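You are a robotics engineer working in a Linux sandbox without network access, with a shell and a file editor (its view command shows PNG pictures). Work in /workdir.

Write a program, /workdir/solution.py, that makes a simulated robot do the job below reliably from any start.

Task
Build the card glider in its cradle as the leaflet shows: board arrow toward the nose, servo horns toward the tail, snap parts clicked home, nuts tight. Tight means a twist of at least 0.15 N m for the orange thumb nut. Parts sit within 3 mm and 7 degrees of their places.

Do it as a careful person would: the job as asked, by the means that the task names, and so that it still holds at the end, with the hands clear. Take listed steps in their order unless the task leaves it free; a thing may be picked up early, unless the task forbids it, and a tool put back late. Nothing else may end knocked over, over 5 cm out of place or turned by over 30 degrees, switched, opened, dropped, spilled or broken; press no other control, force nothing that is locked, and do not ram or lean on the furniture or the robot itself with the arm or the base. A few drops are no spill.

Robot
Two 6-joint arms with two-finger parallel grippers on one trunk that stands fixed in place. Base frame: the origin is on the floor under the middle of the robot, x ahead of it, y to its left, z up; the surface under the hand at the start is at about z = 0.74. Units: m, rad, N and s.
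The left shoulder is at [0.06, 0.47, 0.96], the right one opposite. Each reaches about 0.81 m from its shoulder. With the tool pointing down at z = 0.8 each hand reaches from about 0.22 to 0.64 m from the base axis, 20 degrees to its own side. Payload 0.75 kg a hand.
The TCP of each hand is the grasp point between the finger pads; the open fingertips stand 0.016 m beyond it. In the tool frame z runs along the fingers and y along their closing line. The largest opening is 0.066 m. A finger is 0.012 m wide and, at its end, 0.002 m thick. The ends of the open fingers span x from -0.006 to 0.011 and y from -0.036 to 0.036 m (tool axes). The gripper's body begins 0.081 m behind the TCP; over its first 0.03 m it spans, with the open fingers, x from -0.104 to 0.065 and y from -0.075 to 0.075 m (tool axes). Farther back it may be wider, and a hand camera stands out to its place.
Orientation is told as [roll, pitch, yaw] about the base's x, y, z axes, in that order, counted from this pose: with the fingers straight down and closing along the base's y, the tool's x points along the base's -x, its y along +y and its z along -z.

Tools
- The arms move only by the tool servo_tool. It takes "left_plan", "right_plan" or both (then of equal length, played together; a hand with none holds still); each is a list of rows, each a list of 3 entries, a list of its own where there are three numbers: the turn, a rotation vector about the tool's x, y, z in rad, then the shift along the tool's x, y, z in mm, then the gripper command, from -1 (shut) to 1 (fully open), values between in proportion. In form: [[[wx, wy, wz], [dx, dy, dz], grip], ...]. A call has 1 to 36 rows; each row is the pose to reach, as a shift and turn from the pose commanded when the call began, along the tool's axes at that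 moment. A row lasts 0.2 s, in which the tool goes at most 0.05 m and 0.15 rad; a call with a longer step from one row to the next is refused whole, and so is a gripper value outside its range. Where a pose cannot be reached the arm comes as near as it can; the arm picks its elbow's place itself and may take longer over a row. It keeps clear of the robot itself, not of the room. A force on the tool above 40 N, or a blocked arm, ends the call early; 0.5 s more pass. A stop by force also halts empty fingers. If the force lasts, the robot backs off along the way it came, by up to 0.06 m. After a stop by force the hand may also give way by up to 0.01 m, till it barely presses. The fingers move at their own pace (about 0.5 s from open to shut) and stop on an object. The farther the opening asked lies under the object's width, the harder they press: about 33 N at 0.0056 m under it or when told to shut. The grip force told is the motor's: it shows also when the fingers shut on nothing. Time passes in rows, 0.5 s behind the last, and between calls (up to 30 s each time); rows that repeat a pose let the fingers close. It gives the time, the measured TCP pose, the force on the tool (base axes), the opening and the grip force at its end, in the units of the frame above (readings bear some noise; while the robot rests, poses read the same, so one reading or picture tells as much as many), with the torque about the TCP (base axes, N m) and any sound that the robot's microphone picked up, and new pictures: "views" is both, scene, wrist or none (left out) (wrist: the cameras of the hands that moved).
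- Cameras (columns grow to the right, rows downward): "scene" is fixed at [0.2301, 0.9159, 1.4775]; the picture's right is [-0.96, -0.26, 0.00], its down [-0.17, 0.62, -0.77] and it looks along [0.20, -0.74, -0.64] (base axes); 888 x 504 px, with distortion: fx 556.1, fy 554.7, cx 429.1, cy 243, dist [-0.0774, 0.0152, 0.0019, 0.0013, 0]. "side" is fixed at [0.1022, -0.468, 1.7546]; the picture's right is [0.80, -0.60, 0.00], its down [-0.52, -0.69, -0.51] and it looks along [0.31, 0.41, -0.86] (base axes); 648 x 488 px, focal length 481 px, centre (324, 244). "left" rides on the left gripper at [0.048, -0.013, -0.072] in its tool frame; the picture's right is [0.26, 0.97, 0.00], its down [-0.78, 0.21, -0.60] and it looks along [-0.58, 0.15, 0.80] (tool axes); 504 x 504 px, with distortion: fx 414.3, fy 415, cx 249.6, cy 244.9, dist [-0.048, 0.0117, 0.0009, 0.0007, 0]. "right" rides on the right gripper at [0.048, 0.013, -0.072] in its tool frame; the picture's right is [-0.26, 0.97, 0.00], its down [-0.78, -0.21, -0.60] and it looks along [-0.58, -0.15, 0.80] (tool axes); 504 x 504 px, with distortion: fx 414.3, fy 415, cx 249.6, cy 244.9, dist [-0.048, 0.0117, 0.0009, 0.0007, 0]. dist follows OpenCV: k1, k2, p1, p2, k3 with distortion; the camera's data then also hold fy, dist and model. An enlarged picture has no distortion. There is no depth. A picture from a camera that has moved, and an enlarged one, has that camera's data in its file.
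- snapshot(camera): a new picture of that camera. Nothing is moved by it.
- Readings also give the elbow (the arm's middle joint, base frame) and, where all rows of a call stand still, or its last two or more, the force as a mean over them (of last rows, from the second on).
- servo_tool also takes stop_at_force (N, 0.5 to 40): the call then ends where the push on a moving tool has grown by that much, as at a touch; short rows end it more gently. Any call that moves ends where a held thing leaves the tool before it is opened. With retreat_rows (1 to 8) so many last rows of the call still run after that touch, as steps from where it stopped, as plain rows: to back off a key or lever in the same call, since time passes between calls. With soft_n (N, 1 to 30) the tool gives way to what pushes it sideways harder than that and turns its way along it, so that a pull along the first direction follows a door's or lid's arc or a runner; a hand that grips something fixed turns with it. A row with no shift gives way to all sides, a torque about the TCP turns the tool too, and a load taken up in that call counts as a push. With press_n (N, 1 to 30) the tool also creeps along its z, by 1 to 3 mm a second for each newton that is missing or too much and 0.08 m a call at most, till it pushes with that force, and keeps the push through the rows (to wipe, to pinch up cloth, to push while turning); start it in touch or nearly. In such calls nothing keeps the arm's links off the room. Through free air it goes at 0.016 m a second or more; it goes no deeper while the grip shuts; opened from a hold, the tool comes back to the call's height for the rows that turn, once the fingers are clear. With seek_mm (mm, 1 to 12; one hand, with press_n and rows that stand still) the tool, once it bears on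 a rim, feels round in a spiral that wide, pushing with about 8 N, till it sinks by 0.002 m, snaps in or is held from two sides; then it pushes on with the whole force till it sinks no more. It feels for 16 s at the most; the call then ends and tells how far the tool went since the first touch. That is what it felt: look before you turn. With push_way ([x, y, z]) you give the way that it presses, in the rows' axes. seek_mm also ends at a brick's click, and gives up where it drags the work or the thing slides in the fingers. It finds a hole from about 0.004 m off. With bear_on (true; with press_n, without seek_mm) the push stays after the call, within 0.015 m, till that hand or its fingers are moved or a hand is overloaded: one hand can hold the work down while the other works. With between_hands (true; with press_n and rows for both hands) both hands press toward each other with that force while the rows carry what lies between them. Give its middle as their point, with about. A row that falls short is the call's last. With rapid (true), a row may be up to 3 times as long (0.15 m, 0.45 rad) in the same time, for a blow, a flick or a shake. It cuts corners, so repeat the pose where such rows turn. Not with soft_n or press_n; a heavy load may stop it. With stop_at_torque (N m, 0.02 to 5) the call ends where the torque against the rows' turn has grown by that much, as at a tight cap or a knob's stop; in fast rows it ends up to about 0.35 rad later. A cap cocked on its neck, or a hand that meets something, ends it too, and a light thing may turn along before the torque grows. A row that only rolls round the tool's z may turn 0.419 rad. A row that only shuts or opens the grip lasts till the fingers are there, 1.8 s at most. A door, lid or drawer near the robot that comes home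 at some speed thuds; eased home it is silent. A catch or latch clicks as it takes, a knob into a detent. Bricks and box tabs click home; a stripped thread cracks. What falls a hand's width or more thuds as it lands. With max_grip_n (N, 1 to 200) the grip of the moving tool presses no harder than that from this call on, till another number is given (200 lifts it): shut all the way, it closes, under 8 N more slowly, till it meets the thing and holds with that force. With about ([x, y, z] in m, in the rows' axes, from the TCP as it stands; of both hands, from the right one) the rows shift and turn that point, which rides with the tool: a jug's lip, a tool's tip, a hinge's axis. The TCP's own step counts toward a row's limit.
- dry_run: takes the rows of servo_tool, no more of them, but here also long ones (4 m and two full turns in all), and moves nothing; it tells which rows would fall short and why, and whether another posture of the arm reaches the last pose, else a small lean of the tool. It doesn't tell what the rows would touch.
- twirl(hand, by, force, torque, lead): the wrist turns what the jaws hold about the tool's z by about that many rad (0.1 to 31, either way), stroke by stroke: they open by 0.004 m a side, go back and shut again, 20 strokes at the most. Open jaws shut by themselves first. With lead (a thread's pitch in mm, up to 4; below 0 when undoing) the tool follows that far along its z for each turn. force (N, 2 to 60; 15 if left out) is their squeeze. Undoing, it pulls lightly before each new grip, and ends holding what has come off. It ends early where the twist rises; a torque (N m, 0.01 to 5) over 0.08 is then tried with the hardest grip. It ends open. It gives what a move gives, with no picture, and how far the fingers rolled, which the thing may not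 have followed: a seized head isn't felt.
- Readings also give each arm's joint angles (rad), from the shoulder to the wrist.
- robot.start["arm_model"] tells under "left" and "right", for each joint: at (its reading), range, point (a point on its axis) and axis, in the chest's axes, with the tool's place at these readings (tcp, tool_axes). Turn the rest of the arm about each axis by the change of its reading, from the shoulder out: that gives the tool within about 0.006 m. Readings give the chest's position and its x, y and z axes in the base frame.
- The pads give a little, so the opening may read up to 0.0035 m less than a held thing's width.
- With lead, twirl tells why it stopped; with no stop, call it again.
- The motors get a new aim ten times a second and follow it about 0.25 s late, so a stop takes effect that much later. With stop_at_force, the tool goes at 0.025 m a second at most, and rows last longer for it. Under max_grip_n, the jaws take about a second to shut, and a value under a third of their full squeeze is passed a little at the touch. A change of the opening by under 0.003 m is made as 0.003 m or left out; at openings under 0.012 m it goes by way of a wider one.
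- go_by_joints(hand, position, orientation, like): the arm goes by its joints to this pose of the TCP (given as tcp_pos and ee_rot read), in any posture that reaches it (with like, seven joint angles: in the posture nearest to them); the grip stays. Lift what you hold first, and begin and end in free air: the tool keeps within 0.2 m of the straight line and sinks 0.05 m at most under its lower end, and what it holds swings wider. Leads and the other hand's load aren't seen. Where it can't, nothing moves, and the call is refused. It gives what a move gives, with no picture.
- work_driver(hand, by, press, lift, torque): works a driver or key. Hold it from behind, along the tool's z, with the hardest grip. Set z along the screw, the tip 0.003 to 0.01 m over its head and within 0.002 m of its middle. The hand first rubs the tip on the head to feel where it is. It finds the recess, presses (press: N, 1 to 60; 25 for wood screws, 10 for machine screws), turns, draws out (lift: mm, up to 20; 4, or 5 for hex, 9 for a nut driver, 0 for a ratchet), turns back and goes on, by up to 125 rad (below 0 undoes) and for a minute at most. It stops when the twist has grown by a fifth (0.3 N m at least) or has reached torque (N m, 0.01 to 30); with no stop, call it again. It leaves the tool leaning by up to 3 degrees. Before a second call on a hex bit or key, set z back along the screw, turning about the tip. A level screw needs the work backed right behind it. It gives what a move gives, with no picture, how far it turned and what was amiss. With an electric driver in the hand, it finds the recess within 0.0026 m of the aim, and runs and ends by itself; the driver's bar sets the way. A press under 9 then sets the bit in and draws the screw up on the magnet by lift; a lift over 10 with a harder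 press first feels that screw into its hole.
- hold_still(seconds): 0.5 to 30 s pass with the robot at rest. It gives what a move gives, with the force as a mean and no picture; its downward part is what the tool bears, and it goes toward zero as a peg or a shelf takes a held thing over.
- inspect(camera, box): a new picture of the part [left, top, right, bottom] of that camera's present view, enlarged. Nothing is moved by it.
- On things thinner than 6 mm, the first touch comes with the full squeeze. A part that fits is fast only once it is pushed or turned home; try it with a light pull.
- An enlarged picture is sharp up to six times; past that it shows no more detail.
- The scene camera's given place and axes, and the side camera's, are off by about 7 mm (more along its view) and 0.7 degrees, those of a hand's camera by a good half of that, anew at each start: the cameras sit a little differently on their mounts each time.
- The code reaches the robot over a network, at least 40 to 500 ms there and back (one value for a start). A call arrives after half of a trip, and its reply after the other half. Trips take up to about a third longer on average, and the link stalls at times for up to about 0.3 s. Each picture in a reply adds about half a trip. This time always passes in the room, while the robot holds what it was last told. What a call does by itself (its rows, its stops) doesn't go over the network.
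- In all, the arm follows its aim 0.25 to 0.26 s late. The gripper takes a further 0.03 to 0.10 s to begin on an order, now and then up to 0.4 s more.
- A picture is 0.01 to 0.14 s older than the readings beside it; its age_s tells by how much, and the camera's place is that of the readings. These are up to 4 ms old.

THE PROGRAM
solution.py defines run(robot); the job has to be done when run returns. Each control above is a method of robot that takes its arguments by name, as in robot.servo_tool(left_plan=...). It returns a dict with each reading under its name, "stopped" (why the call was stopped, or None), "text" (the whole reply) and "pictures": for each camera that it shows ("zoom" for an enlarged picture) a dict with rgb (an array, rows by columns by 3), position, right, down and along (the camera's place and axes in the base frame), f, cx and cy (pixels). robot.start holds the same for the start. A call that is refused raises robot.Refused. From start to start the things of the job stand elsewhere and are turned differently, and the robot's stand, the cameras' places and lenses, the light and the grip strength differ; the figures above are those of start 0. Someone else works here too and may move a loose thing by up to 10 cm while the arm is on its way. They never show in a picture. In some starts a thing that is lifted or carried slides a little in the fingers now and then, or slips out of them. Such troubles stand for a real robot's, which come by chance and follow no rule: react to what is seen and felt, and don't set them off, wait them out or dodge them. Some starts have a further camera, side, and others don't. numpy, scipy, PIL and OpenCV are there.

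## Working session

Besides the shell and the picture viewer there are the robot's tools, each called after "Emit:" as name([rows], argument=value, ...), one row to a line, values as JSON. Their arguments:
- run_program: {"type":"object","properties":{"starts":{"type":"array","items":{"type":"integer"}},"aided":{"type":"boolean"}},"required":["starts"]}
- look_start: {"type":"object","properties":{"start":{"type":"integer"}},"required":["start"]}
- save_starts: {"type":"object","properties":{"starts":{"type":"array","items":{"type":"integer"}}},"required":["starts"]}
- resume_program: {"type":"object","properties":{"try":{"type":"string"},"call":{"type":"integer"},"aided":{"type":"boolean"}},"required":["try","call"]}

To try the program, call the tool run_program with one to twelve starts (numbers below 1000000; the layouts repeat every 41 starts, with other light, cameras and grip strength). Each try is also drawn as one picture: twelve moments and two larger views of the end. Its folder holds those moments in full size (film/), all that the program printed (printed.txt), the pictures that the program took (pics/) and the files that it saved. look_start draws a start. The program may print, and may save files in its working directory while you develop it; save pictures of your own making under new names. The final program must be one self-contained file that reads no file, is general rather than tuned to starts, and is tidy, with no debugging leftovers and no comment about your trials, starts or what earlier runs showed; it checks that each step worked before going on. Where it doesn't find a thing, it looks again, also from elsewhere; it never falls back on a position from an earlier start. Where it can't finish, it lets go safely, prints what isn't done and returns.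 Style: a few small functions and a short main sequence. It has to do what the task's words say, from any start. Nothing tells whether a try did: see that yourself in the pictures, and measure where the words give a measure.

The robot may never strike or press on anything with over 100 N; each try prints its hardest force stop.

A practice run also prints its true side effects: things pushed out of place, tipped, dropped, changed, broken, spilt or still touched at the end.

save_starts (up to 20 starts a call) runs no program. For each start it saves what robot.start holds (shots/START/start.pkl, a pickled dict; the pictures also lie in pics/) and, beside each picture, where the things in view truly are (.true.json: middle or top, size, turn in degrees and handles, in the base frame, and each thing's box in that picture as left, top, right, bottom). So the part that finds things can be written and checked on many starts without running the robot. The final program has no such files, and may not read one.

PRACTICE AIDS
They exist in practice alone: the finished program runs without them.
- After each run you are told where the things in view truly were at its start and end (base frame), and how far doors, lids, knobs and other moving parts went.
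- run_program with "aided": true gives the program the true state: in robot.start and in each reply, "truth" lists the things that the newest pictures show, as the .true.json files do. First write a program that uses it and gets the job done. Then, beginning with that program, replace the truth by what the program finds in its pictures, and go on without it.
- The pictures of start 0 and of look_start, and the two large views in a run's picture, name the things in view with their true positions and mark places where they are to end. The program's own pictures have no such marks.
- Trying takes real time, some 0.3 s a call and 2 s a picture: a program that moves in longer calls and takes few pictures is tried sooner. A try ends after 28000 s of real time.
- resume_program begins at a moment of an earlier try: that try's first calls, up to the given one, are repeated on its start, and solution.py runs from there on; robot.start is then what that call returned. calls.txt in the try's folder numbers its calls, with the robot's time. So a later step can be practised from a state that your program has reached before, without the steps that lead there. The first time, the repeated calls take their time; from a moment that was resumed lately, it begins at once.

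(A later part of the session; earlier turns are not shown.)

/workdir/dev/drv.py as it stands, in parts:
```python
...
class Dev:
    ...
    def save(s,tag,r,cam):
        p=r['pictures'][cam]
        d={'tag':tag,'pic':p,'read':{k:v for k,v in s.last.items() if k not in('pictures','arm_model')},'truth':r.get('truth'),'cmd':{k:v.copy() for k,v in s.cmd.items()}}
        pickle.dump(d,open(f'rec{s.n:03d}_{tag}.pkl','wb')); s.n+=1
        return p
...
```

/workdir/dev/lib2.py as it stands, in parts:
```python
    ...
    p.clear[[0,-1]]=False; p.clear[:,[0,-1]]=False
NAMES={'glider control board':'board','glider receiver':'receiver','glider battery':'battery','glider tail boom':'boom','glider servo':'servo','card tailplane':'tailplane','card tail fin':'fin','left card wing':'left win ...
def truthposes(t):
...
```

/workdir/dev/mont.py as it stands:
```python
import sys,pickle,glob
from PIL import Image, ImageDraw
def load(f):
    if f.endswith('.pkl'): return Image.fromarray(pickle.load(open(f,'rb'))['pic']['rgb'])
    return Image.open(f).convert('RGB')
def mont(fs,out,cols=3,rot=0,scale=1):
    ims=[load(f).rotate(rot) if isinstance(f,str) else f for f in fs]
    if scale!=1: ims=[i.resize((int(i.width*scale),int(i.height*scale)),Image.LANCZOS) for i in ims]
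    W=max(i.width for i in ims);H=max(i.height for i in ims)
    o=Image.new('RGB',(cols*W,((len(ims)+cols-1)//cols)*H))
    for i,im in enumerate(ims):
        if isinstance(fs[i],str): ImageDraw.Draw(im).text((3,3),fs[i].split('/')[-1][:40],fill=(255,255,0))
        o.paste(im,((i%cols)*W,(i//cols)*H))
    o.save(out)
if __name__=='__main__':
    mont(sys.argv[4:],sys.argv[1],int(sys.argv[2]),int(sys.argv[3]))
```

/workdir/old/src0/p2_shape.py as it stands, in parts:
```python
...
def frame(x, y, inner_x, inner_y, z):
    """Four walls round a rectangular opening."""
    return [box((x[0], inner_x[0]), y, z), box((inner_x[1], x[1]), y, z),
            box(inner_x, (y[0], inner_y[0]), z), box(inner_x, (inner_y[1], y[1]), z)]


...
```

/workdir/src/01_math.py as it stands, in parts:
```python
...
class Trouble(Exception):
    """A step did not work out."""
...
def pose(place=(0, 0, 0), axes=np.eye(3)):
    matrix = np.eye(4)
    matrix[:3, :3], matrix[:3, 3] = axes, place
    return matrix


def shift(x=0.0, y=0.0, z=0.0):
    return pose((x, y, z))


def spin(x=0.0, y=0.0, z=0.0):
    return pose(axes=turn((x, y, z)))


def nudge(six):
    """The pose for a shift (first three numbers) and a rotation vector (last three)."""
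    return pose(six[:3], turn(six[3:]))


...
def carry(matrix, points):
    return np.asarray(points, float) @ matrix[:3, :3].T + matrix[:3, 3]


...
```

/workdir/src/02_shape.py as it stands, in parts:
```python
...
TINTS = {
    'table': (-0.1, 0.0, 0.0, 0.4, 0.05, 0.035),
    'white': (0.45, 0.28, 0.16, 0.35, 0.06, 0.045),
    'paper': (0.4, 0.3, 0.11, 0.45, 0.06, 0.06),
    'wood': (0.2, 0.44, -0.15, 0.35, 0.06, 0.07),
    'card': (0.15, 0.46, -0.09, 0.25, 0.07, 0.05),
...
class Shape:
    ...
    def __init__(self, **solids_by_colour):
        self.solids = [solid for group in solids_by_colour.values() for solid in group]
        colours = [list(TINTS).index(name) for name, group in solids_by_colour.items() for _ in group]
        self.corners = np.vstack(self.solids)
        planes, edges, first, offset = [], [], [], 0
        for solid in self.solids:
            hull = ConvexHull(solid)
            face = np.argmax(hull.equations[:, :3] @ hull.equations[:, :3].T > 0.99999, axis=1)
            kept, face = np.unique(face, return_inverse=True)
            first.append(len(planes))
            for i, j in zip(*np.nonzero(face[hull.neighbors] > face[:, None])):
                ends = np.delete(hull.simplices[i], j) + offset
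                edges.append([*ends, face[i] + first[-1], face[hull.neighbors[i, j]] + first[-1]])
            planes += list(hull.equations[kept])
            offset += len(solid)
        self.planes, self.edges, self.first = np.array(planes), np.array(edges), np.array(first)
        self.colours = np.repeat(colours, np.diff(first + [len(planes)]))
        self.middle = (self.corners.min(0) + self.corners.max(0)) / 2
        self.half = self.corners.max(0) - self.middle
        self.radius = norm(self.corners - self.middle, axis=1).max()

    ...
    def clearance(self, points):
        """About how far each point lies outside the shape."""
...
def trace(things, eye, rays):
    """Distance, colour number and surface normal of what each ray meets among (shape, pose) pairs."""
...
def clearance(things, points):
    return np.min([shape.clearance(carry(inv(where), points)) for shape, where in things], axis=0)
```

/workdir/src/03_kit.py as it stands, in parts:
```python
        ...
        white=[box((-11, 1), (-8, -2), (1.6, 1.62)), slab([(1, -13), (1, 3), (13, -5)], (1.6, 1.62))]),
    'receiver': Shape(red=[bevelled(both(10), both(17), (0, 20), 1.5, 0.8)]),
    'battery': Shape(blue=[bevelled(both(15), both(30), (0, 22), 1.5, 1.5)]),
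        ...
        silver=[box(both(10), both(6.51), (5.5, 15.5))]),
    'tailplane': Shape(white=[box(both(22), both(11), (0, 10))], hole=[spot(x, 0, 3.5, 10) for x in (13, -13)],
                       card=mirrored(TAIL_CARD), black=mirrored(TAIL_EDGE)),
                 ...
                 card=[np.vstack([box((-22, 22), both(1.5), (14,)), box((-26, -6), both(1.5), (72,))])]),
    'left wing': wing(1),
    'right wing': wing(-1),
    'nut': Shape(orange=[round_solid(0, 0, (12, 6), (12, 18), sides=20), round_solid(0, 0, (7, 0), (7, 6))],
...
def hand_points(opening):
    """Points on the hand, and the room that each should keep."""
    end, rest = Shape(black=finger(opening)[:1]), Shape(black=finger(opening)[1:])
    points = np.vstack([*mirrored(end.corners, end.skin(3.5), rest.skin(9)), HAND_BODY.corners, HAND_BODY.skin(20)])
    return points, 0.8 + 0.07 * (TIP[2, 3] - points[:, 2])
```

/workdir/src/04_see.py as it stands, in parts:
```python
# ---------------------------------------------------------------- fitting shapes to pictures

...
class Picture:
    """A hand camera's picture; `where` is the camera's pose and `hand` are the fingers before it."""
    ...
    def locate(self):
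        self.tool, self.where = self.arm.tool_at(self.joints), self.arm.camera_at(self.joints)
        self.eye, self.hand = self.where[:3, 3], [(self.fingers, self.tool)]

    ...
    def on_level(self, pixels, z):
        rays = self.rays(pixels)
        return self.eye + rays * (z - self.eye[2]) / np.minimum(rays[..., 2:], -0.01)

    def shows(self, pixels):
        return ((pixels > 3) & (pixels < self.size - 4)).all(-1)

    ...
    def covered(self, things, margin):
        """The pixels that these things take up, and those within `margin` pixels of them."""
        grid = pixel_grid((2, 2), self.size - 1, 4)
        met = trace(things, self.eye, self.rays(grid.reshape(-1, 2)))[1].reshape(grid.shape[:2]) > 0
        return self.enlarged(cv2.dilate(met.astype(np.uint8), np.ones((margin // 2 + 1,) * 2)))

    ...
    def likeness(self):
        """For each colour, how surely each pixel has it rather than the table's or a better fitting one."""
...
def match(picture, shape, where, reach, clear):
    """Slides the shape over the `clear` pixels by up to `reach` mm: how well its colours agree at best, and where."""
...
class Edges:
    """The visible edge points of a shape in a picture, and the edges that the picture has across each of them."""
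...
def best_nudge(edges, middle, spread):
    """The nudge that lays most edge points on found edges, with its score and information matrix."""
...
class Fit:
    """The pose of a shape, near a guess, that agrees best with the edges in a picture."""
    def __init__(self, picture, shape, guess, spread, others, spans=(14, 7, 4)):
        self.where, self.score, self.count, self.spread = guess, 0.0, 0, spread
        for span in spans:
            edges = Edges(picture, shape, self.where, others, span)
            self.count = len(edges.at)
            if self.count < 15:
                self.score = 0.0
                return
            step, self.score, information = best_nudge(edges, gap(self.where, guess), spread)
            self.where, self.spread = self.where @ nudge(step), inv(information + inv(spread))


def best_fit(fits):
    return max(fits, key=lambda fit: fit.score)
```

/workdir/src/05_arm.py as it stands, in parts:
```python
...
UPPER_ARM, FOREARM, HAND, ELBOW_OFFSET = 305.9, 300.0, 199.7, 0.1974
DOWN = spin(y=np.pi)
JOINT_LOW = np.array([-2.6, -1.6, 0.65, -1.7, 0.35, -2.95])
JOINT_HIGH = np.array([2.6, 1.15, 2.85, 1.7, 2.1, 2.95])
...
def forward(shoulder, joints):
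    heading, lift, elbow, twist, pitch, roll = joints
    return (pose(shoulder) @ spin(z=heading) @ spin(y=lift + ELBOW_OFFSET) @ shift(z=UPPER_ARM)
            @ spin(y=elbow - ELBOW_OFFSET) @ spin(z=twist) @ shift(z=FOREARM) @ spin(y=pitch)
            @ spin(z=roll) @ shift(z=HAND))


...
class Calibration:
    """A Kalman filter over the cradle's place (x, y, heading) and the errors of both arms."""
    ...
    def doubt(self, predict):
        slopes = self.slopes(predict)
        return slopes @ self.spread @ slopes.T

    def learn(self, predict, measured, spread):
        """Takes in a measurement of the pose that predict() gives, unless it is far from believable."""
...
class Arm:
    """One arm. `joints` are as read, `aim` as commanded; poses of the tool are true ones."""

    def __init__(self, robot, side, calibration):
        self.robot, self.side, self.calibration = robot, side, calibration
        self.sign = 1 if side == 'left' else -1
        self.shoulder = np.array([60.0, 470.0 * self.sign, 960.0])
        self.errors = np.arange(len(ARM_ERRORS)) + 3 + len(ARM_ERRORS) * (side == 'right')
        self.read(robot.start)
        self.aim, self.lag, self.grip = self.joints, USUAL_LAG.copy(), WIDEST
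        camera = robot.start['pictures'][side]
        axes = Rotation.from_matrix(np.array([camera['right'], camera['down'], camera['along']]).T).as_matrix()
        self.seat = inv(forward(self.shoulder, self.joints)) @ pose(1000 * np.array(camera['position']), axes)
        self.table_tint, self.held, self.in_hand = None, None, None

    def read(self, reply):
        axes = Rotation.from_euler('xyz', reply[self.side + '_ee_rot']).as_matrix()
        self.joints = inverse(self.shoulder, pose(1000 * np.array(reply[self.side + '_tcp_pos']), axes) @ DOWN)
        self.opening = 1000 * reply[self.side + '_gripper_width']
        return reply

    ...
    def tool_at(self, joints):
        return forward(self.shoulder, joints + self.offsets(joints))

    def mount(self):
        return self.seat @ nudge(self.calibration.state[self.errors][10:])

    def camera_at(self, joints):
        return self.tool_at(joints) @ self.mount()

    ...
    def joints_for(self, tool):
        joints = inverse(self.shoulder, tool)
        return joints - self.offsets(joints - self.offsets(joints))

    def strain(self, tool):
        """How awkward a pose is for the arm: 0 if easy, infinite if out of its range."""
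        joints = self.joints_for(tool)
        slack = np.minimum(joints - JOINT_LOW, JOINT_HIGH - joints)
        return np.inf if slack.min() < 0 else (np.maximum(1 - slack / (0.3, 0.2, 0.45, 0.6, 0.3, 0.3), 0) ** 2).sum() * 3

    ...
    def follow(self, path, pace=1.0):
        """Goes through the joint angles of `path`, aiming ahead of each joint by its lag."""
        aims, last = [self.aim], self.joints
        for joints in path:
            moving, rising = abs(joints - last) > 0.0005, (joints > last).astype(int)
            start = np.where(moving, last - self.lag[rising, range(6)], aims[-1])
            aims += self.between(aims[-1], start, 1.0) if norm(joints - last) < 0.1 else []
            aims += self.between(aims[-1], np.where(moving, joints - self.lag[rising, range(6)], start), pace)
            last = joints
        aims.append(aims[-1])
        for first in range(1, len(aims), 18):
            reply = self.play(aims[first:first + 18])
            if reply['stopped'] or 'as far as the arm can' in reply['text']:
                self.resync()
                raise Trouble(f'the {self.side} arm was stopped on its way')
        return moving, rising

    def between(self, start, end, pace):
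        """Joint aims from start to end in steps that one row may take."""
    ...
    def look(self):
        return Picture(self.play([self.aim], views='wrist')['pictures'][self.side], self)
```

View /workdir/tmp/m.png

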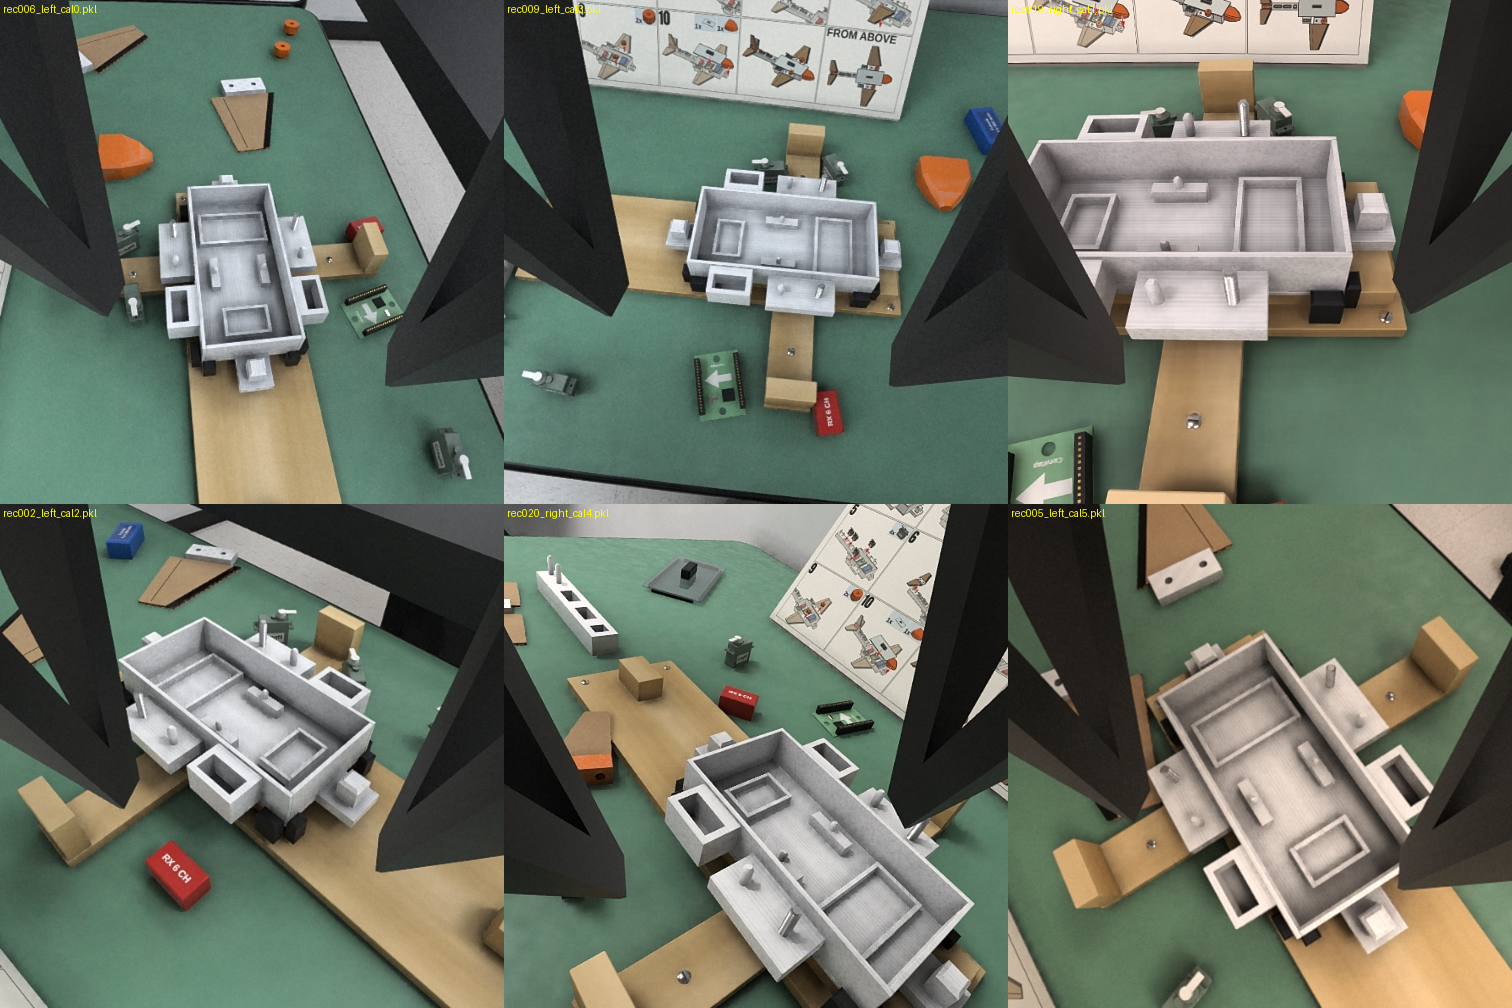

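```bash
cd /workdir; python - <<'E'
import re
p='src/04_see.py'; s=open(p).read()
s=s.replace("""        self.where, self.score, self.count, self.spread = guess, 0.0, 0, spread
        for span in spans:
            edges = Edges(picture, shape, self.where, others, span)
            self.count = len(edges.at)
            if self.count < 15:
                self.score = 0.0
                return
            step, self.score, information = best_nudge(edges, gap(self.where, guess), spread)
            self.where, self.spread = self.where @ nudge(step), inv(information + inv(spread))
""","""        self.where = guess
        for span in spans:
            edges = Edges(picture, shape, self.where, others, span)
            self.count = len(edges.at)
            if self.count < 15:
                self.score = 0.0
                return
            step, self.score, information = best_nudge(edges, gap(self.where, guess), spread)
            self.where = self.where @ nudge(step)
        self.spread = inv(information + inv(doubt(50, 30)))
""")
open(p,'w').write(s)
p='src/05_arm.py'; s=open(p).read()
s=s.replace("""            aims += self.between(aims[-1], start, 1.0) if norm(joints - last) < 0.1 else []
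""","""            if norm(joints - last) < 0.15 and norm(start - aims[-1]) > 0.002:
                aims += self.between(aims[-1], start, 1.0)
""")
open(p,'w').write(s)
E
cat > src/06_bench.py <<'E'
# ---------------------------------------------------------------- what lies on the bench

# For each kind: how many there are, the colour that gives it away, and the rolls at which it usually lies.
KINDS = {
    'receiver': (1, 'red', (0,)), 'battery': (1, 'blue', (0,)), 'nose': (1, 'orange', (0,)),
    'fin': (1, 'orange', (97.4, -97.4, 0)), 'nut': (2, 'orange', (0,)), 'boom': (1, 'white', (0, 90, -90)),
    'left wing': (1, 'white', (0,)), 'right wing': (1, 'white', (0,)), 'tailplane': (1, 'white', (0,)),
    'board': (1, 'white', (0,)), 'servo': (4, 'white', (0,)), 'hatch': (1, 'black', (0,))}
SYMMETRY = {'receiver': 2, 'battery': 2, 'hatch': 2, 'nut': 18}
TABLE_AREA = np.array([(180, -620), (850, 720)])


def lying(shape, place, yaw, rest=np.eye(4)):
    """The pose of a shape on the table, with its middle over `place`."""
    where = spin(z=yaw) @ rest @ shift(*-shape.middle)
    return shift(*place[:2], TABLE_Z - carry(where, shape.corners)[:, 2].min()) @ where


def level_doubt(shape, where, mm, degrees):
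    """A spread along and about the room's axes, through the shape's middle."""
    return doubt(mm, degrees, pose(shape.middle, where[:3, :3].T))


class Part:
    def __init__(self, kind, where, score=1.0):
        self.kind, self.shape, self.where, self.score = kind, SHAPES[kind], where, score

    @property
    def middle(self):
        return carry(self.where, self.shape.middle)


class Bench:
    """The arms and all that is known to be on the table; fitted parts are kept in the cradle's frame."""

    def __init__(self, robot):
        self.robot, self.calibration = robot, Calibration()
        self.arms = [Arm(robot, side, self.calibration) for side in ('left', 'right')]
        self.loose, self.fitted, self.leaflet, self.cradle_found = [], [], None, False

    @property
    def cradle(self):
        return self.calibration.cradle()

    def fixtures(self):
        return ([(PLATFORM, np.eye(4))] + [(CRADLE, self.cradle)] * self.cradle_found
                + [(LEAFLET, self.leaflet)] * (self.leaflet is not None))

    def things(self, but=None):
        return (self.fixtures() + [(part.shape, self.cradle @ part.where) for part in self.fitted if part is not but]
                + [(part.shape, part.where) for part in self.loose if part is not but])

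    def around(self, picture, shape=None, but=None):
        """All that may hide a shape in this picture."""
        arm = picture.arm
        held = [(arm.held.shape, picture.tool @ arm.in_hand)] if arm.held and arm.held is not but else []
        return picture.hand + held + [thing for thing in self.things(but) if thing[0] is not shape]


def sight_fingers(picture):
    """Learns from the open fingers how the camera sits on the hand."""
    arm = picture.arm
    spread = arm.calibration.doubt(lambda: inv(arm.mount()))
    fit = Fit(picture, picture.fingers, picture.tool, spread, [], (50, 16, 6))
    log('fingers', arm.side, fit.score, fit.count, gap(picture.tool, fit.where))  #D
    seen = inv(picture.where) @ fit.where
    return fit.score > 0.45 and arm.calibration.learn(lambda: inv(arm.mount()), seen, fit.spread + doubt(0.25, 0.2))


def sight_cradle(bench, picture):
    """Finds the cradle in a picture and learns from it; gives its pose as this picture has it, or None."""
    def predict():
        return inv(picture.arm.camera_at(picture.joints)) @ bench.cradle

    spread, others = bench.calibration.doubt(predict) + doubt(0.4, 0.15), bench.around(picture, CRADLE)
    if np.trace(spread[:3, :3]) < 6 ** 2:
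        fit = Fit(picture, CRADLE, bench.cradle, spread, others, (20, 8, 4))
    else:
        guesses = [match(picture, CRADLE, bench.cradle @ spin(z=yaw * DEG), 200, picture.clear) for yaw in range(-12, 13, 4)]
        guesses = [where for _, where in sorted(guesses, key=lambda guess: -guess[0])[:4]]
        fit = best_fit(Fit(picture, CRADLE, where, doubt((6, 6, 12), 2.5), others, (30, 12, 6, 4)) for where in guesses)
    seen = inv(picture.where) @ fit.where
    log('cradle', picture.arm.side, fit.score, fit.count, gap(bench.cradle, fit.where), 'prior', np.sqrt(np.trace(spread[:3, :3])))  #D
    show(picture, [(CRADLE, fit.where)], others, 'cradle')  #D
    if fit.score < 0.48 or fit.count < 60 or not bench.calibration.learn(predict, seen, fit.spread + doubt(0.35, 0.1)):
        log('  cradle not taken')  #D
        return None
    bench.cradle_found = True
    picture.locate()
    return picture.where @ seen


def sight_leaflet(bench, picture):
    others = bench.around(picture, LEAFLET)
    guesses = [match(picture, LEAFLET, shift(640, 60, TABLE_Z) @ spin(z=yaw * DEG), 200, picture.clear)
               for yaw in range(-15, 16, 5)]
    guesses = [where for _, where in sorted(guesses, key=lambda guess: -guess[0])[:3]]
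    fit = best_fit(Fit(picture, LEAFLET, where, doubt((12, 12, 1), (0.3, 0.3, 3)), others, (30, 12, 5)) for where in guesses)
    log('leaflet', fit.score, fit.count, gap(np.eye(4), fit.where))  #D
    show(picture, [(LEAFLET, fit.where)], others, 'leaflet')  #D
    if fit.score > 0.5:
        bench.leaflet = fit.where


@lru_cache(None)
def key_patch(kind):
    """The middle of what has the kind's telling colour, and about the area that it shows."""
    corners = np.vstack(SHAPES[kind].by_colour[KINDS[kind][1]])
    return (corners.min(0) + corners.max(0)) / 2, ConvexHull(corners).area / 4


def blobs(picture, colour, clear):
    """The patches of a colour on the table: their middles in the picture and their areas in square mm."""
    mask = (picture.likeness[list(TINTS).index(colour)] > 0.5) & clear
    _, _, stats, middles = cv2.connectedComponentsWithStats(mask.astype(np.uint8))
    for middle, pixels in zip(middles[1:], stats[1:, cv2.CC_STAT_AREA]):
        place = picture.on_level(middle, TABLE_Z + 10)
        if pixels > 15 and (TABLE_AREA[0] < place[:2]).all() and (place[:2] < TABLE_AREA[1]).all():
            yield middle, pixels * (norm(place - picture.eye) / picture.focal[0]) ** 2


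def best_part(picture, kind, guesses, others, clear, reach=8):
    """The part that the most promising of these guessed poses turn out to show."""
    shape, parts = SHAPES[kind], []
    guesses = sorted((match(picture, shape, where, reach, clear) for where in guesses), key=lambda guess: -guess[0])
    for score, where in guesses[:3]:
        if score > max(0.3, 0.8 * guesses[0][0]):
            fit = Fit(picture, shape, where, level_doubt(shape, where, (3, 3, 2), (1, 1, 7)), others)
            parts.append(Part(kind, fit.where, np.sqrt(fit.score * match(picture, shape, fit.where, 0, clear)[0])))
    return max(parts, key=lambda part: part.score, default=Part(kind, np.eye(4), 0.0))


def poses_at(picture, kind, pixel):
    """The ways in which a part may lie with its telling colour at this pixel."""
    for roll in KINDS[kind][2]:
        for yaw in range(0, 360 // SYMMETRY.get(kind, 1), 20):
            where = lying(SHAPES[kind], (0, 0), yaw * DEG, spin(x=roll * DEG))
            key = carry(where, key_patch(kind)[0])
            yield pose(picture.on_level(pixel, key[2]) - key) @ where


def sight_parts(bench, picture):
    """Adds the loose parts that a picture shows."""
    for colour in ('red', 'blue', 'orange', 'white', 'black'):
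        sure = [part for part in bench.loose if part.score > 0.65]
        others = [thing for thing in bench.around(picture) if not any(thing[1] is part.where for part in bench.loose if part not in sure)]
        clear = picture.clear & ~picture.covered(others[1:], 4)
        for pixel, area in blobs(picture, colour, clear):
            kinds = [kind for kind in KINDS if KINDS[kind][1] == colour and 0.25 < area / key_patch(kind)[1] < 2.5
                     and sum(part.kind == kind for part in sure + bench.fitted) < KINDS[kind][0]]
            parts = [best_part(picture, kind, poses_at(picture, kind, pixel), others, clear) for kind in kinds]
            log('  blob', colour, pixel, area, [(part.kind, round(part.score, 2)) for part in parts]) if parts else None  #D
            if parts:
                take_in(bench, max(parts, key=lambda part: part.score))
    show(picture, [(part.shape, part.where) for part in bench.loose], picture.hand + bench.fixtures(), 'parts')  #D


def take_in(bench, new):
    """Keeps a sighted part, unless a surer one lies in its place."""
    rivals = [part for part in bench.loose if clearance([(part.shape, part.where)], carry(new.where, new.shape.points)).min() < -2
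              or norm(part.middle - new.middle) < 12]
    if new.score > max([0.45] + [part.score for part in rivals]):
        bench.loose = [part for part in bench.loose if part not in rivals] + [new]


E
cat > src/07_move.py <<'E'
# ---------------------------------------------------------------- getting about


def hand_room(things, tool, opening):
    """By how much (mm) the hand stays clear of the things and the table, beyond the room that it should keep."""
    points, margins = hand_points(round(opening))
    points = carry(tool, points)
    return (np.minimum(clearance(things, points), points[:, 2] - TABLE_Z) - margins).min()


def arm_room(things, arm, joints):
    """The same for the hand, the forearm and what is held."""
    tool = arm.tool_at(joints)
    elbow = (pose(arm.shoulder) @ spin(z=joints[0]) @ spin(y=joints[1] + ELBOW_OFFSET) @ shift(z=UPPER_ARM))[:3, 3]
    forearm = np.linspace(elbow, carry(tool, (0, 0, -HAND)), 10)
    rooms = [hand_room(things, tool, arm.opening), clearance(things[1:] or things, forearm).min() - 50]
    if arm.held:
        points = carry(tool @ arm.in_hand, arm.held.shape.points)
        rooms.append(min(clearance(things, points).min(), points[:, 2].min() - TABLE_Z))
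    return min(rooms)


def raised(arm, joints, rise):
    wrist = carry(forward(arm.shoulder, joints), (0, 0, -HAND)) - arm.shoulder
    angle = min(rise / norm(wrist[:2]), joints[1] - JOINT_LOW[1])
    return np.clip(joints + (0, -angle, 0, 0, angle, 0), np.minimum(joints, JOINT_LOW), np.maximum(joints, JOINT_HIGH))


def travel(bench, arm, goal):
    """Lifts the hand as far as needed, swings it over, and lowers it to the goal."""
    for other in bench.arms:
        if other is not arm and not other.parked:
            park(bench, other)
    arm.parked = False
    swing(bench, arm, arm.joints_for(goal))


def swing(bench, arm, end):
    start, things = arm.joints, bench.things()
    hub = arm.joints_for(shift(330, 330 * arm.sign, 1000) @ DOWN)
    hub[5] = (start[5] + end[5]) / 2
    least = min(arm_room(things, arm, start), arm_room(things, arm, end))
    for by_hub, rise in [(False, 0), (False, 35), (False, 70), (False, 120), (True, 40), (True, 120), (False, 220), (True, 220)]:
        path = [start, raised(arm, start, rise), *[hub] * by_hub, raised(arm, end, rise), end]
        wanted = [min(least - 2, 5), *[min(20, least + rise / 2 + 10 * (norm(end - start) > 0.3) - 2)] * (1 + by_hub), min(least - 2, 5)]
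        if all(arm_room(things, arm, joints) > room for a, b, room in zip(path, path[1:], wanted)
               for joints in np.linspace(a, b, int(abs((b - a) * (20, 20, 20, 8, 8, 5)).max()) + 2)):
            log('swing', arm.side, by_hub, rise, least)  #D
            arm.follow([b for a, b in zip(path, path[1:]) if norm(b - a) > 0.001] or [end])
            return
    raise Trouble(f'no clear way for the {arm.side} arm')


def park(bench, arm):
    swing(bench, arm, arm.joints_for(shift(300, 520 * arm.sign, 1000) @ DOWN))
    arm.parked = True


def view(bench, arm, target, distance, side=0.0, roll=0.0):
    """Takes a picture of a point from about this far, and from this many degrees off the arm's own direction."""
    poses, things = [], bench.things()
    heading = np.arctan2(*(np.array(target) - arm.shoulder)[1::-1])
    for aside, slant, scale in itertools.product((0, 20, -20, 45, -45), (10, 20, 30, 40, 50), (1, 1.25)):
        aimed = pose(target) @ spin(z=heading + (side + aside) * DEG) @ spin(y=-slant * DEG) @ DOWN @ spin(z=(90 + roll) * DEG)
        tool = aimed @ shift(z=-distance * scale) @ inv(arm.mount())
        poses.append((arm.strain(tool) + abs(aside) / 40 + slant / 20 + 6 * (scale - 1), tool))
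    for cost, tool in sorted(poses, key=lambda entry: entry[0]):
        if cost < np.inf and arm_room(things, arm, arm.joints_for(tool)) > 30:
            travel(bench, arm, tool)
            return arm.look()
    raise Trouble(f'no view for the {arm.side} arm')


def calibrate(bench, arm):
    """Looks at the cradle from several sides, which tells where it stands and where the arm truly is."""
    seen, knows_camera = 0, False
    for distance, side, roll in [(380, 0, 0), (300, 30, 50), (260, -20, -70), (330, 0, 130), (340, -30, 20), (280, 20, -30)]:
        picture = view(bench, arm, carry(bench.cradle, (-20, 0, 30)), distance, side * arm.sign, roll * arm.sign)
        knows_camera = knows_camera or sight_fingers(picture)
        picture.locate()
        seen += sight_cradle(bench, picture) is not None
        if seen and bench.leaflet is None:
            sight_leaflet(bench, view(bench, arm, (660, 60, 800), 480, 35 * arm.sign))
        if seen == 4 and knows_camera:
            return
    raise Trouble(f'the {arm.side} hand camera does not make out the cradle')


def survey(bench, arm, side=0.0):
    """Looks over the arm's half of the table for loose parts."""
    for x, y in [(310, 70), (560, 100), (620, 310), (620, 530), (340, 530), (340, 300)]:
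        sight_parts(bench, view(bench, arm, (x, (y if arm.sign > 0 else 20 - 0.88 * y), TABLE_Z), 400, side))


E
python - <<'E'
p='/workdir/src/02_shape.py'; s=open(p).read()
s=s.replace("""        self.solids = [solid""","""        self.by_colour = solids_by_colour
        self.solids = [solid""")
open(p,'w').write(s)
p='/workdir/src/05_arm.py'; s=open(p).read()
s=s.replace("self.table_tint, self.held, self.in_hand = None, None, None","self.table_tint, self.held, self.in_hand, self.parked = None, None, None, False")
open(p,'w').write(s)
E
cat > dev/build.py <<'E'
"""usage: build.py [devmain]  -> solution.py (final when no argument)"""
import sys,glob,re
def source(dev):
    s=''.join(open(f).read() for f in sorted(glob.glob('/workdir/src/*.py')))
    if not dev: s=''.join(l for l in s.splitlines(True) if not l.rstrip().endswith('#D'))
    return s
if __name__=='__main__':
    dev=len(sys.argv)>1
    s=source(dev)
    if dev:
        s="import os\nfor _k in ('OMP_NUM_THREADS','OPENBLAS_NUM_THREADS'): os.environ[_k]='1'\n"+s+open('/workdir/dev/hooks.py').read()
        if sys.argv[1]!='-': s+=open(sys.argv[1]).read()
    open('/workdir/solution.py','w').write(s.rstrip()+'\n'); compile(s,'solution.py','exec'); print(len(s.splitlines()),'lines')
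E
cat > dev/hooks.py <<'E'

# ---- dev hooks
import pickle, time, copy, sys, os
from PIL import Image
np.set_printoptions(linewidth=220, suppress=True, precision=2)
DEV = {'calls': 0, 'pics': 0, 'clock': 0.0, 't0': time.time(), 'save': True, 'truth': None, 'shows': True}
def fmt(x):
    if isinstance(x, np.ndarray) and x.shape == (6,): return '[%.2f %.2f %.2f | %.2f %.2f %.2f]' % tuple(np.r_[x[:3], x[3:] / DEG])
    if isinstance(x, (float, np.floating)): return '%.2f' % x
    return str(x)
def log(*a): print('%4d p%03d %5.0fs' % (DEV['calls'], DEV['pics'] - 1, DEV['clock']), *map(fmt, a), flush=True)
def overlay(picture, scene, others, k=2):
    im = cv2.resize(picture.rgb, None, fx=k, fy=k, interpolation=cv2.INTER_CUBIC)
    for i, (sh, w) in enumerate(scene):
        e = Edges(picture, sh, w, scene[:i] + scene[i + 1:] + [o for o in others if not any(o[0] is s[0] and norm(o[1][:3, 3] - s[1][:3, 3]) < 12 for s in scene)], 4)
        for u in e.at: cv2.circle(im, tuple(int(x) for x in np.round(((u + 0.5) * k - 0.5) * 8)), 8, [(255, 0, 0), (255, 255, 0), (0, 255, 255), (255, 0, 255)][i % 4], -1, cv2.LINE_AA, 3)
    return Image.fromarray(im).rotate(180)
def show(picture, scene, others, tag):
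    if DEV['shows']:
        os.makedirs('ov', exist_ok=True); overlay(picture, scene, others).save('ov/p%03d_%s.jpg' % (picture.number, tag.replace(' ', '_')), quality=85)
_pinit = Picture.__init__
def _pic(self, data, arm):
    _pinit(self, data, arm); self.rgb = np.asarray(data['rgb'], np.uint8); self.number = DEV['pics']; DEV['pics'] += 1
    if DEV['save']:
        os.makedirs('rec', exist_ok=True)
        d = dict(data); d['rgb'] = cv2.imencode('.png', self.rgb)[1]
        pickle.dump({'data': d, 'side': arm.side, 'state': dump_state(DEV['bench'])}, open('rec/p%03d.pkl' % self.number, 'wb'))
Picture.__init__ = _pic
class Spy:
    def __init__(s, robot): s.r = robot; s.start = robot.start; s.Refused = robot.Refused
    def __getattr__(s, name):
        def call(**kw):
            r = getattr(s.r, name)(**kw); DEV['calls'] += 1; DEV['clock'] = r.get('clock', DEV['clock']); DEV['last'] = r
            if r.get('truth'): DEV['truth'] = r['truth']
            extra = [l for l in r['text'].split('\n') if l and not l.startswith(('clock', 'left_', 'right_', 'chest', 'pictures', 'truth'))]
            if extra or r.get('stopped'): log('   >>', name, r.get('stopped'), ' / '.join(extra)[:600])
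            return r
        return call
def dump_part(p): return None if p is None else {k: v for k, v in p.__dict__.items() if k != 'shape'}
def load_part(d):
    if d is None: return None
    p = Part.__new__(Part); p.__dict__.update(d); p.shape = SHAPES[p.kind]; return p
def dump_state(b):
    return copy.deepcopy({'cal': b.calibration.__dict__, 'loose': [dump_part(p) for p in b.loose], 'fitted': [dump_part(p) for p in b.fitted],
            'rest': {k: v for k, v in b.__dict__.items() if k not in ('robot', 'calibration', 'arms', 'loose', 'fitted')},
            'arms': [{k: (dump_part(v) if k == 'held' else v) for k, v in a.__dict__.items() if k not in ('robot', 'calibration')} for a in b.arms],
            'dev': {k: DEV[k] for k in ('calls', 'pics', 'truth')}})
def load_state(d, robot=None):
    d = copy.deepcopy(d); b = Bench.__new__(Bench); b.robot = robot; b.calibration = Calibration(); b.calibration.__dict__.update(d['cal']); b.__dict__.update(d['rest'])
    b.loose, b.fitted = [load_part(p) for p in d['loose']], [load_part(p) for p in d['fitted']]; b.arms = []
    for s in d['arms']:
        a = Arm.__new__(Arm); a.__dict__.update(s); a.held = load_part(a.held); a.robot = robot; a.calibration = b.calibration; b.arms.append(a)
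    DEV.update(d['dev']); DEV['bench'] = b
    return b
def checkpoint(b, tag=''):
    os.makedirs('ck', exist_ok=True); pickle.dump(dump_state(b), open('ck/c%d.pkl' % DEV['calls'], 'wb')); log('CHECKPOINT', tag, 'real %.0f cpu %.0f' % (time.time() - DEV['t0'], time.process_time()))
_binit = Bench.__init__
def _bench(self, robot):
    _binit(self, Spy(robot)); DEV['bench'] = self; DEV['truth'] = robot.start.get('truth')
Bench.__init__ = _bench
def load_pic(f):
    d = pickle.load(open(f, 'rb')); b = load_state(d['state']); d['data']['rgb'] = cv2.imdecode(d['data']['rgb'], 1); DEV['save'] = False
    return b, Picture(d['data'], b.arms[d['side'] == 'right'])
NAMES = {'glider control board': 'board', 'glider receiver': 'receiver', 'glider battery': 'battery', 'glider tail boom': 'boom', 'glider servo': 'servo', 'card tailplane': 'tailplane', 'card tail fin': 'fin', 'left card wing': 'left wing', 'right card wing': 'right wing', 'orange thumb nut': 'nut', 'clear glider hatch': 'hatch', 'glider nose': 'nose'}
def truth_error(p, truth):
    ts = [t for t in truth if NAMES.get(t['name']) == p.kind]
    if not ts: return None
    t = min(ts, key=lambda t: norm(1000 * np.array(t['centre']) - p.middle)); m = 360 / SYMMETRY.get(p.kind, 1)
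    return np.r_[p.middle - 1000 * np.array(t['centre']), (np.arctan2(p.where[1, 0], p.where[0, 0]) / DEG - t['yaw'] + m / 2) % m - m / 2, np.arccos(np.clip(p.where[2, 2], -1, 1)) / DEG - t['tilt']]
E
cat > dev/m_survey.py <<'E'
def run(robot):
    b = Bench(robot)
    for arm in b.arms:
        calibrate(b, arm); survey(b, arm)
        log('errors', np.round(b.calibration.state[arm.errors] / np.r_[[DEG] * 10, 1, 1, 1, [DEG] * 3], 2).tolist())
    checkpoint(b)
    log('cradle', b.calibration.state[:2], b.calibration.state[2] / DEG)
    for p in b.loose: log(p.kind, p.score, p.middle)
E
cat > dev/env.py <<'E'
import sys,glob,os,json
for _k in ('OMP_NUM_THREADS','OPENBLAS_NUM_THREADS'): os.environ[_k]='1'
sys.path.insert(0,'/workdir/dev')
from build import source
from mont import mont
open('/workdir/tmp/_dev.py','w').write(source(True)+open('/workdir/dev/hooks.py').read())
exec(compile(open('/workdir/tmp/_dev.py').read(),'/workdir/tmp/_dev.py','exec'))
def truth_of(start): 
    out=[]
    for f in sorted(glob.glob(f'/workdir/shots/{start%41}/pics/*.true.json')):
        for t in json.load(open(f))['things']:
            if not any(t['name']==o['name'] and t['centre']==o['centre'] for o in out): out.append(t)
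    return out
class Refused(Exception): pass
class Fake:
    """kinematic stand-in"""
    Refused=Refused
    def __init__(s,start=0):
        s.start=pickle.load(open(f'/workdir/shots/{start}/start.pkl','rb')); s.r=dict(s.start); s.r['text']=''; s.t=0
    def servo_tool(s,views='none',**kw):
        for h in ('left','right'):
            if h+'_plan' in kw:
                rows=kw[h+'_plan']; w,d,g=rows[-1]; s.t+=0.5+0.2*len(rows)
                prev=np.eye(4)
                for w_,d_,_ in rows:
                    P=nudge(np.r_[d_,w_]); e=gap(prev,P); assert norm(e[:3])<=50 and norm(e[3:])<=0.15,e; prev=P
                P=pose(1000*np.array(s.r[h+'_tcp_pos']),Rotation.from_euler('xyz',s.r[h+'_ee_rot']).as_matrix())@DOWN@nudge(np.r_[d,w])@inv(DOWN)
                s.r=dict(s.r); s.r[h+'_tcp_pos']=P[:3,3]/1000; s.r[h+'_ee_rot']=Rotation.from_matrix(P[:3,:3]).as_euler('xyz'); s.r[h+'_gripper_width']=(g+1)*0.033; s.r['clock']=s.t
        return s.r
E
cat > tmp/t1.py <<'E'
from env import *
os.chdir('/workdir/tmp'); DEV['save']=False
b=Bench(Fake(0))
import env
for arm in b.arms:
    p=Picture(b.robot.start['pictures'][arm.side],arm); t=time.time(); print(sight_fingers(p),time.time()-t); p.locate(); sight_cradle(b,p); print(time.time()-t); sight_leaflet(b,p); print(time.time()-t); sight_parts(b,p); print(time.time()-t)
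for p in b.loose: print(p.kind,round(p.score,2),truth_error(p,truth_of(0)))
b.leaflet=shift(620,100,740)
for arm in b.arms:
    for distance, side, roll in [(380, 0, 0), (300, 30, 50), (260, -20, -70), (330, 0, 130), (340, -30, 20), (280, 20, -30)]:
        p=view(b, arm, carry(b.cradle, (-20, 0, 30)), distance, side * arm.sign, roll * arm.sign); print(p.eye,p.where[:3,2],arm.joints.tolist().__repr__()[:0],np.round(arm.joints,2).tolist())
    p=view(b, arm, (660, 60, 800), 480, 35 * arm.sign); print('leaf',p.eye,p.where[:3,2],np.round(arm.joints,2).tolist())
    for x, y in [(310, 70), (560, 100), (620, 310), (620, 530), (340, 530), (340, 300)]:
        p=view(b, arm, (x, (y if arm.sign > 0 else 20 - 0.88 * y), TABLE_Z), 400); print(p.eye,p.where[:3,2],np.round(arm.joints,2).tolist())
print(time.process_time())
E
cd dev; PYTHONPATH=/workdir/dev python ../tmp/t1.py
```

```text
Traceback (most recent call last):
  File "/workdir/dev/../tmp/t1.py", line 1, in <module>
    from env import *
  File "/workdir/dev/env.py", line 7, in <module>
    exec(compile(open('/workdir/tmp/_dev.py').read(),'/workdir/tmp/_dev.py','exec'))
    ~~~~^^^^^^^^^^^^^^^^^^^^^^^^^^^^^^^^^^^^^^^^^^^^^^^^^^^^^^^^^^^^^^^^^^^^^^^^^^^^
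  File "/workdir/tmp/_dev.py", line 5, in <module>
    import cv2
ModuleNotFoundError: No module named 'cv2'
```

```bash
cd /workdir; echo $PYTHONPATH; cat > dev/py <<'E'
#!/bin/bash
ulimit -v 2500000
PYTHONPATH=$PYTHONPATH:/workdir/dev exec python "$@"
E
chmod +x dev/py; dev/py tmp/t1.py
```

```text
   0 p000     0s fingers left 0.76 368 [1.83 1.29 -0.54 | 0.16 0.94 -0.12]
True 0.33677220344543457
   0 p000     0s cradle left 0.71 1148 [-46.42 7.53 2.46 | 0.29 -1.40 -1.60] prior 121.51
5.934893608093262
   0 p000     0s leaflet 0.51 248 [684.68 237.64 740.11 | -0.09 0.01 -3.96]
7.247278690338135
   0 p000     0s   blob orange [480.7  220.38] 279.32 [('fin', np.float64(0.27)), ('nut', np.float64(0.41))]
   0 p000     0s   blob white [197.84   3.89] 141.41 [('board', np.float64(0.58)), ('servo', np.float64(0.37))]
   0 p000     0s   blob white [383.98  36.68] 190.81 [('board', 0.0), ('servo', np.float64(0.67))]
   0 p000     0s   blob white [431.28 129.24] 4767.70 [('boom', np.float64(0.62))]
   0 p000     0s   blob white [500.04 116.35] 67.49 [('board', 0.0), ('servo', 0.0)]
   0 p000     0s   blob white [381.79 190.96] 168.89 [('board', 0.0), ('servo', 0.0)]
   0 p000     0s   blob white [370.95 226.64] 252.94 [('tailplane', 0.0), ('board', 0.0)]
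   0 p000     0s   blob white [135.44 236.78] 128.65 [('board', 0.0), ('servo', np.float64(0.5))]
   0 p000     0s   blob white [324.78 308.66] 134.43 [('board', 0.0), ('servo', np.float64(0.65))]
   0 p000     0s   blob white [394.94 363.24] 46.13 [('board', 0.0), ('servo', np.float64(0.3))]
   0 p000     0s   blob black [480.52 159.71] 317.08 [('hatch', 0.0)]
   0 p000     0s   blob black [389.55 357.  ] 774.24 [('hatch', 0.0)]
26.56052255630493
   0 p001     0s fingers right 0.80 366 [1.73 -1.03 -1.70 | 0.27 -0.08 0.37]
True 0.3130836486816406
   0 p001     0s cradle right 0.67 412 [0.87 13.11 -1.40 | 4.38 -3.06 5.86] prior 42.80
3.568614959716797
   0 p001     0s leaflet 0.32 196 [423.74 -15.38 739.90 | -0.02 0.02 -13.40]
4.6906585693359375
   0 p001     0s   blob blue [273.09 391.23] 2338.06 [('battery', np.float64(0.7))]
   0 p001     0s   blob orange [311.78 320.22] 3068.23 [('nose', np.float64(0.78))]
   0 p001     0s   blob orange [409.18 408.2 ] 147.80 [('nut', 0.0)]
   0 p001     0s   blob white [ 79.35 190.02] 130.24 [('board', 0.0), ('servo', np.float64(0.24))]
   0 p001     0s   blob white [125.83 237.72] 146.61 [('board', 0.0), ('servo', 0.0)]
   0 p001     0s   blob white [444.96 289.17] 141.16 [('board', 0.0), ('servo', np.float64(0.71))]
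   0 p001     0s   blob white [151.58 407.88] 1645.80 [('boom', np.float64(0.28)), ('left wing', np.float64(0.78)), ('right wing', np.float64(0.39)), ('tailplane', np.float64(0.35))]
   0 p001     0s   blob white [ 69.12 500.  ] 144.60 [('board', 0.0), ('servo', np.float64(0.24))]
   0 p001     0s   blob black [159.35 162.49] 944.03 [('hatch', 0.0)]
   0 p001     0s   blob black [ 75.47 495.01] 513.64 [('hatch', 0.0)]
15.450819969177246
board 0.58 [-3.88  2.41 -0.1  -1.62  0.25]
servo 0.67 [-0.74  3.99 -0.2  -1.8   0.31]
boom 0.62 [-34.53  25.75  -0.02 178.28  -0.57]
servo 0.5 [-4.08 -2.04 -0.38 -1.3   0.1 ]
servo 0.65 [ 1.15 -2.38 -0.44  1.49  0.28]
battery 0.7 [-3.59  3.47  0.46 -0.35  0.21]
nose 0.78 [-2.21  4.01 -0.04  0.02  0.4 ]
servo 0.71 [-2.03  4.31  0.28  0.5   0.38]
left wing 0.78 [-3.74  3.27  0.45 -0.61  0.22]
   0 p001     0s swing right False 0 53.88
   1 p001     3s swing left False 0 100.79
[ 322.63  217.25 1093.88] [ 0.35 -0.34 -0.87]  [-0.77, 0.25, 1.39, -0.01, 1.61, 0.28]
   3 p002     6s swing left False 0 68.07
[ 312.06  118.91 1029.04] [ 0.49 -0.12 -0.86]  [-1.05, 0.6, 1.12, 0.38, 1.71, 0.22]
   5 p003     8s swing left False 0 37.50
[ 393.66  148.13 1021.65] [ 0.26 -0.24 -0.93]  [-0.54, 0.52, 1.35, -0.64, 1.34, -0.45]
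   7 p004    12s swing left False 0 38.73
[ 413.47  125.5  1102.36] [ 0.13 -0.13 -0.98]  [-0.99, 0.23, 1.61, 0.77, 0.91, 1.92]
  10 p005    20s swing left False 0 49.95
[ 427.67  196.49 1088.36] [ 0.09 -0.33 -0.94]  [-0.8, 0.54, 1.01, 0.3, 1.7, 1.1]
  12 p006    24s swing left False 0 57.00
[ 371.64  124.22 1027.63] [ 0.3  -0.13 -0.94]  [-0.68, 0.59, 1.14, -0.37, 1.55, -0.43]
  14 p007    28s swing left False 0 56.12
leaf [ 289.48   57.65 1120.92] [ 0.78 -0.   -0.63] [-1.03, 0.44, 0.96, 0.18, 1.58, -0.75]
  16 p008    30s swing left False 0 37.98
[ 235.64  190.96 1121.08] [ 0.18 -0.3  -0.94] [-1.01, 0.19, 1.43, -0.01, 1.8, 0.28]
  18 p009    33s swing left False 0 38.42
[ 402.35  219.13 1085.06] [ 0.41 -0.3  -0.86] [-0.64, 0.47, 1.08, -0.01, 1.69, 0.27]
  20 p010    36s swing left False 0 75.12
[ 424.63  367.07 1091.75] [ 0.49 -0.15 -0.86] [-0.28, 0.29, 1.34, -0.01, 1.6, 0.28]
  22 p011    38s swing left False 0 83.39
[ 417.34  510.04 1091.33] [ 0.51  0.06 -0.86] [0.11, 0.22, 1.44, -0.01, 1.57, 0.27]
  24 p012    40s swing left False 0 89.93
[ 266.51  514.88 1136.8 ] [ 0.18  0.03 -0.98] [0.21, -0.14, 1.84, -0.01, 1.9, 0.28]
  26 p013    43s swing left False 0 74.39
[ 281.61  334.49 1134.04] [ 0.15 -0.08 -0.99] [-0.55, 0.02, 1.67, -0.0, 1.92, 0.28]
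  28 p014    45s swing left False 0 53.88
  29 p014    47s swing right False 0 54.66
[ 314.71 -111.83 1060.41] [ 0.37  0.53 -0.77]  [0.98, 0.43, 1.19, -0.09, 1.46, -0.3]
  31 p015    52s swing right False 0 45.85
[320.07 -47.43 998.77] [ 0.46  0.46 -0.76]  [1.2, 0.68, 1.06, -0.64, 1.38, -0.51]
  33 p016    54s swing right False 0 44.31
[361.3  -53.22 977.51] [ 0.39  0.53 -0.76]  [0.75, 0.63, 1.31, 0.7, 1.05, 0.14]
  35 p017    59s swing right False 0 31.11
[ 388.83   -8.57 1088.99] [ 0.21  0.29 -0.93]  [1.16, 0.46, 1.35, -0.97, 0.82, -1.85]
  38 p018    66s swing right False 0 28.14
[ 438.05 -133.55 1029.27] [ 0.07  0.64 -0.77]  [0.85, 0.56, 1.1, -0.21, 1.29, -1.19]
  40 p019    70s swing right False 0 84.94
[306.81 -16.43 978.5 ] [ 0.52  0.36 -0.77]  [0.97, 0.64, 1.15, 0.17, 1.15, 0.39]
  42 p020    73s swing right False 0 78.47
leaf [ 330.88 -107.84 1120.53] [ 0.7   0.35 -0.62] [0.94, 0.38, 1.06, -0.2, 1.47, 0.15]
  44 p021    76s swing right False 0 38.10
[ 237.03 -163.31 1121.57] [ 0.17  0.31 -0.94] [1.07, 0.26, 1.31, -0.09, 1.84, -0.3]
  46 p022    78s swing right False 0 38.53
[ 407.24 -193.47 1084.99] [ 0.4   0.31 -0.86] [0.7, 0.54, 0.96, -0.1, 1.75, -0.3]
  48 p023    81s swing right False 0 79.51
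[ 430.8  -327.55 1092.13] [ 0.48  0.19 -0.86] [0.39, 0.34, 1.25, -0.09, 1.64, -0.3]
  50 p024    83s swing right False 0 103.62
[ 416.61 -456.73 1091.26] [ 0.52  0.01 -0.86] [0.06, 0.2, 1.46, -0.1, 1.57, -0.3]
  52 p025    85s swing right False 0 80.13
[ 265.14 -451.64 1136.64] [ 0.18  0.02 -0.98] [0.11, -0.17, 1.86, -0.09, 1.91, -0.3]
  54 p026    88s swing right False 0 38.32
[ 233.19 -329.45 1111.6 ] [ 0.26  0.21 -0.94] [0.71, -0.16, 1.88, -0.1, 1.72, -0.3]
44.51128756
```

```bash
cd /workdir; sed -i 's/if fit.score > 0.5:/if fit.score > 0.6:/' src/06_bench.py; cat > tmp/t2.py <<'E'
from env import *
import cProfile,pstats
os.chdir('/workdir/tmp'); DEV['save']=False; DEV['shows']=False
b=Bench(Fake(0))
def go():
  for arm in b.arms[:1]:
    p=Picture(b.robot.start['pictures'][arm.side],arm); sight_fingers(p); p.locate(); sight_cradle(b,p); sight_leaflet(b,p); sight_parts(b,p)
cProfile.run('go()','prof'); pstats.Stats('prof').sort_stats('tottime').print_stats(14)
E
dev/py tmp/t2.py | tail -24; nproc; lscpu | grep -i 'model name'
```

```text
Fri Dec 25 09:23:14 2026    prof

         888007 function calls (884526 primitive calls) in 29.440 seconds

   Ordered by: internal time
   List reduced from 371 to 14 due to restriction <14>

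   ncalls  tottime  percall  cumtime  percall filename:lineno(function)
      606    9.125    0.015   19.863    0.033 /workdir/tmp/_dev.py:385(match)
     1506    5.379    0.004    6.775    0.004 /workdir/tmp/_dev.py:154(hit)
    59162    2.135    0.000    2.135    0.000 {method 'reduce' of 'numpy.ufunc' objects}
      115    1.788    0.016    3.180    0.028 /workdir/tmp/_dev.py:456(best_nudge)
    10107    1.254    0.000    1.714    0.000 /workdir/tmp/_dev.py:334(bend)
      842    0.305    0.000    7.410    0.009 /workdir/tmp/_dev.py:202(trace)
     1965    0.291    0.000    2.298    0.001 /workdir/tmp/_dev.py:343(rays)
        1    0.261    0.261    0.435    0.435 /workdir/tmp/_dev.py:369(likeness)
     7397    0.240    0.000    0.249    0.000 /workdir/tmp/_dev.py:50(carry)
    13029    0.231    0.000    0.231    0.000 {method 'astype' of 'numpy.ndarray' objects}
    17612    0.218    0.000    0.218    0.000 {method 'argmax' of 'numpy.ndarray' objects}


2bash: lscpu: command not found
```

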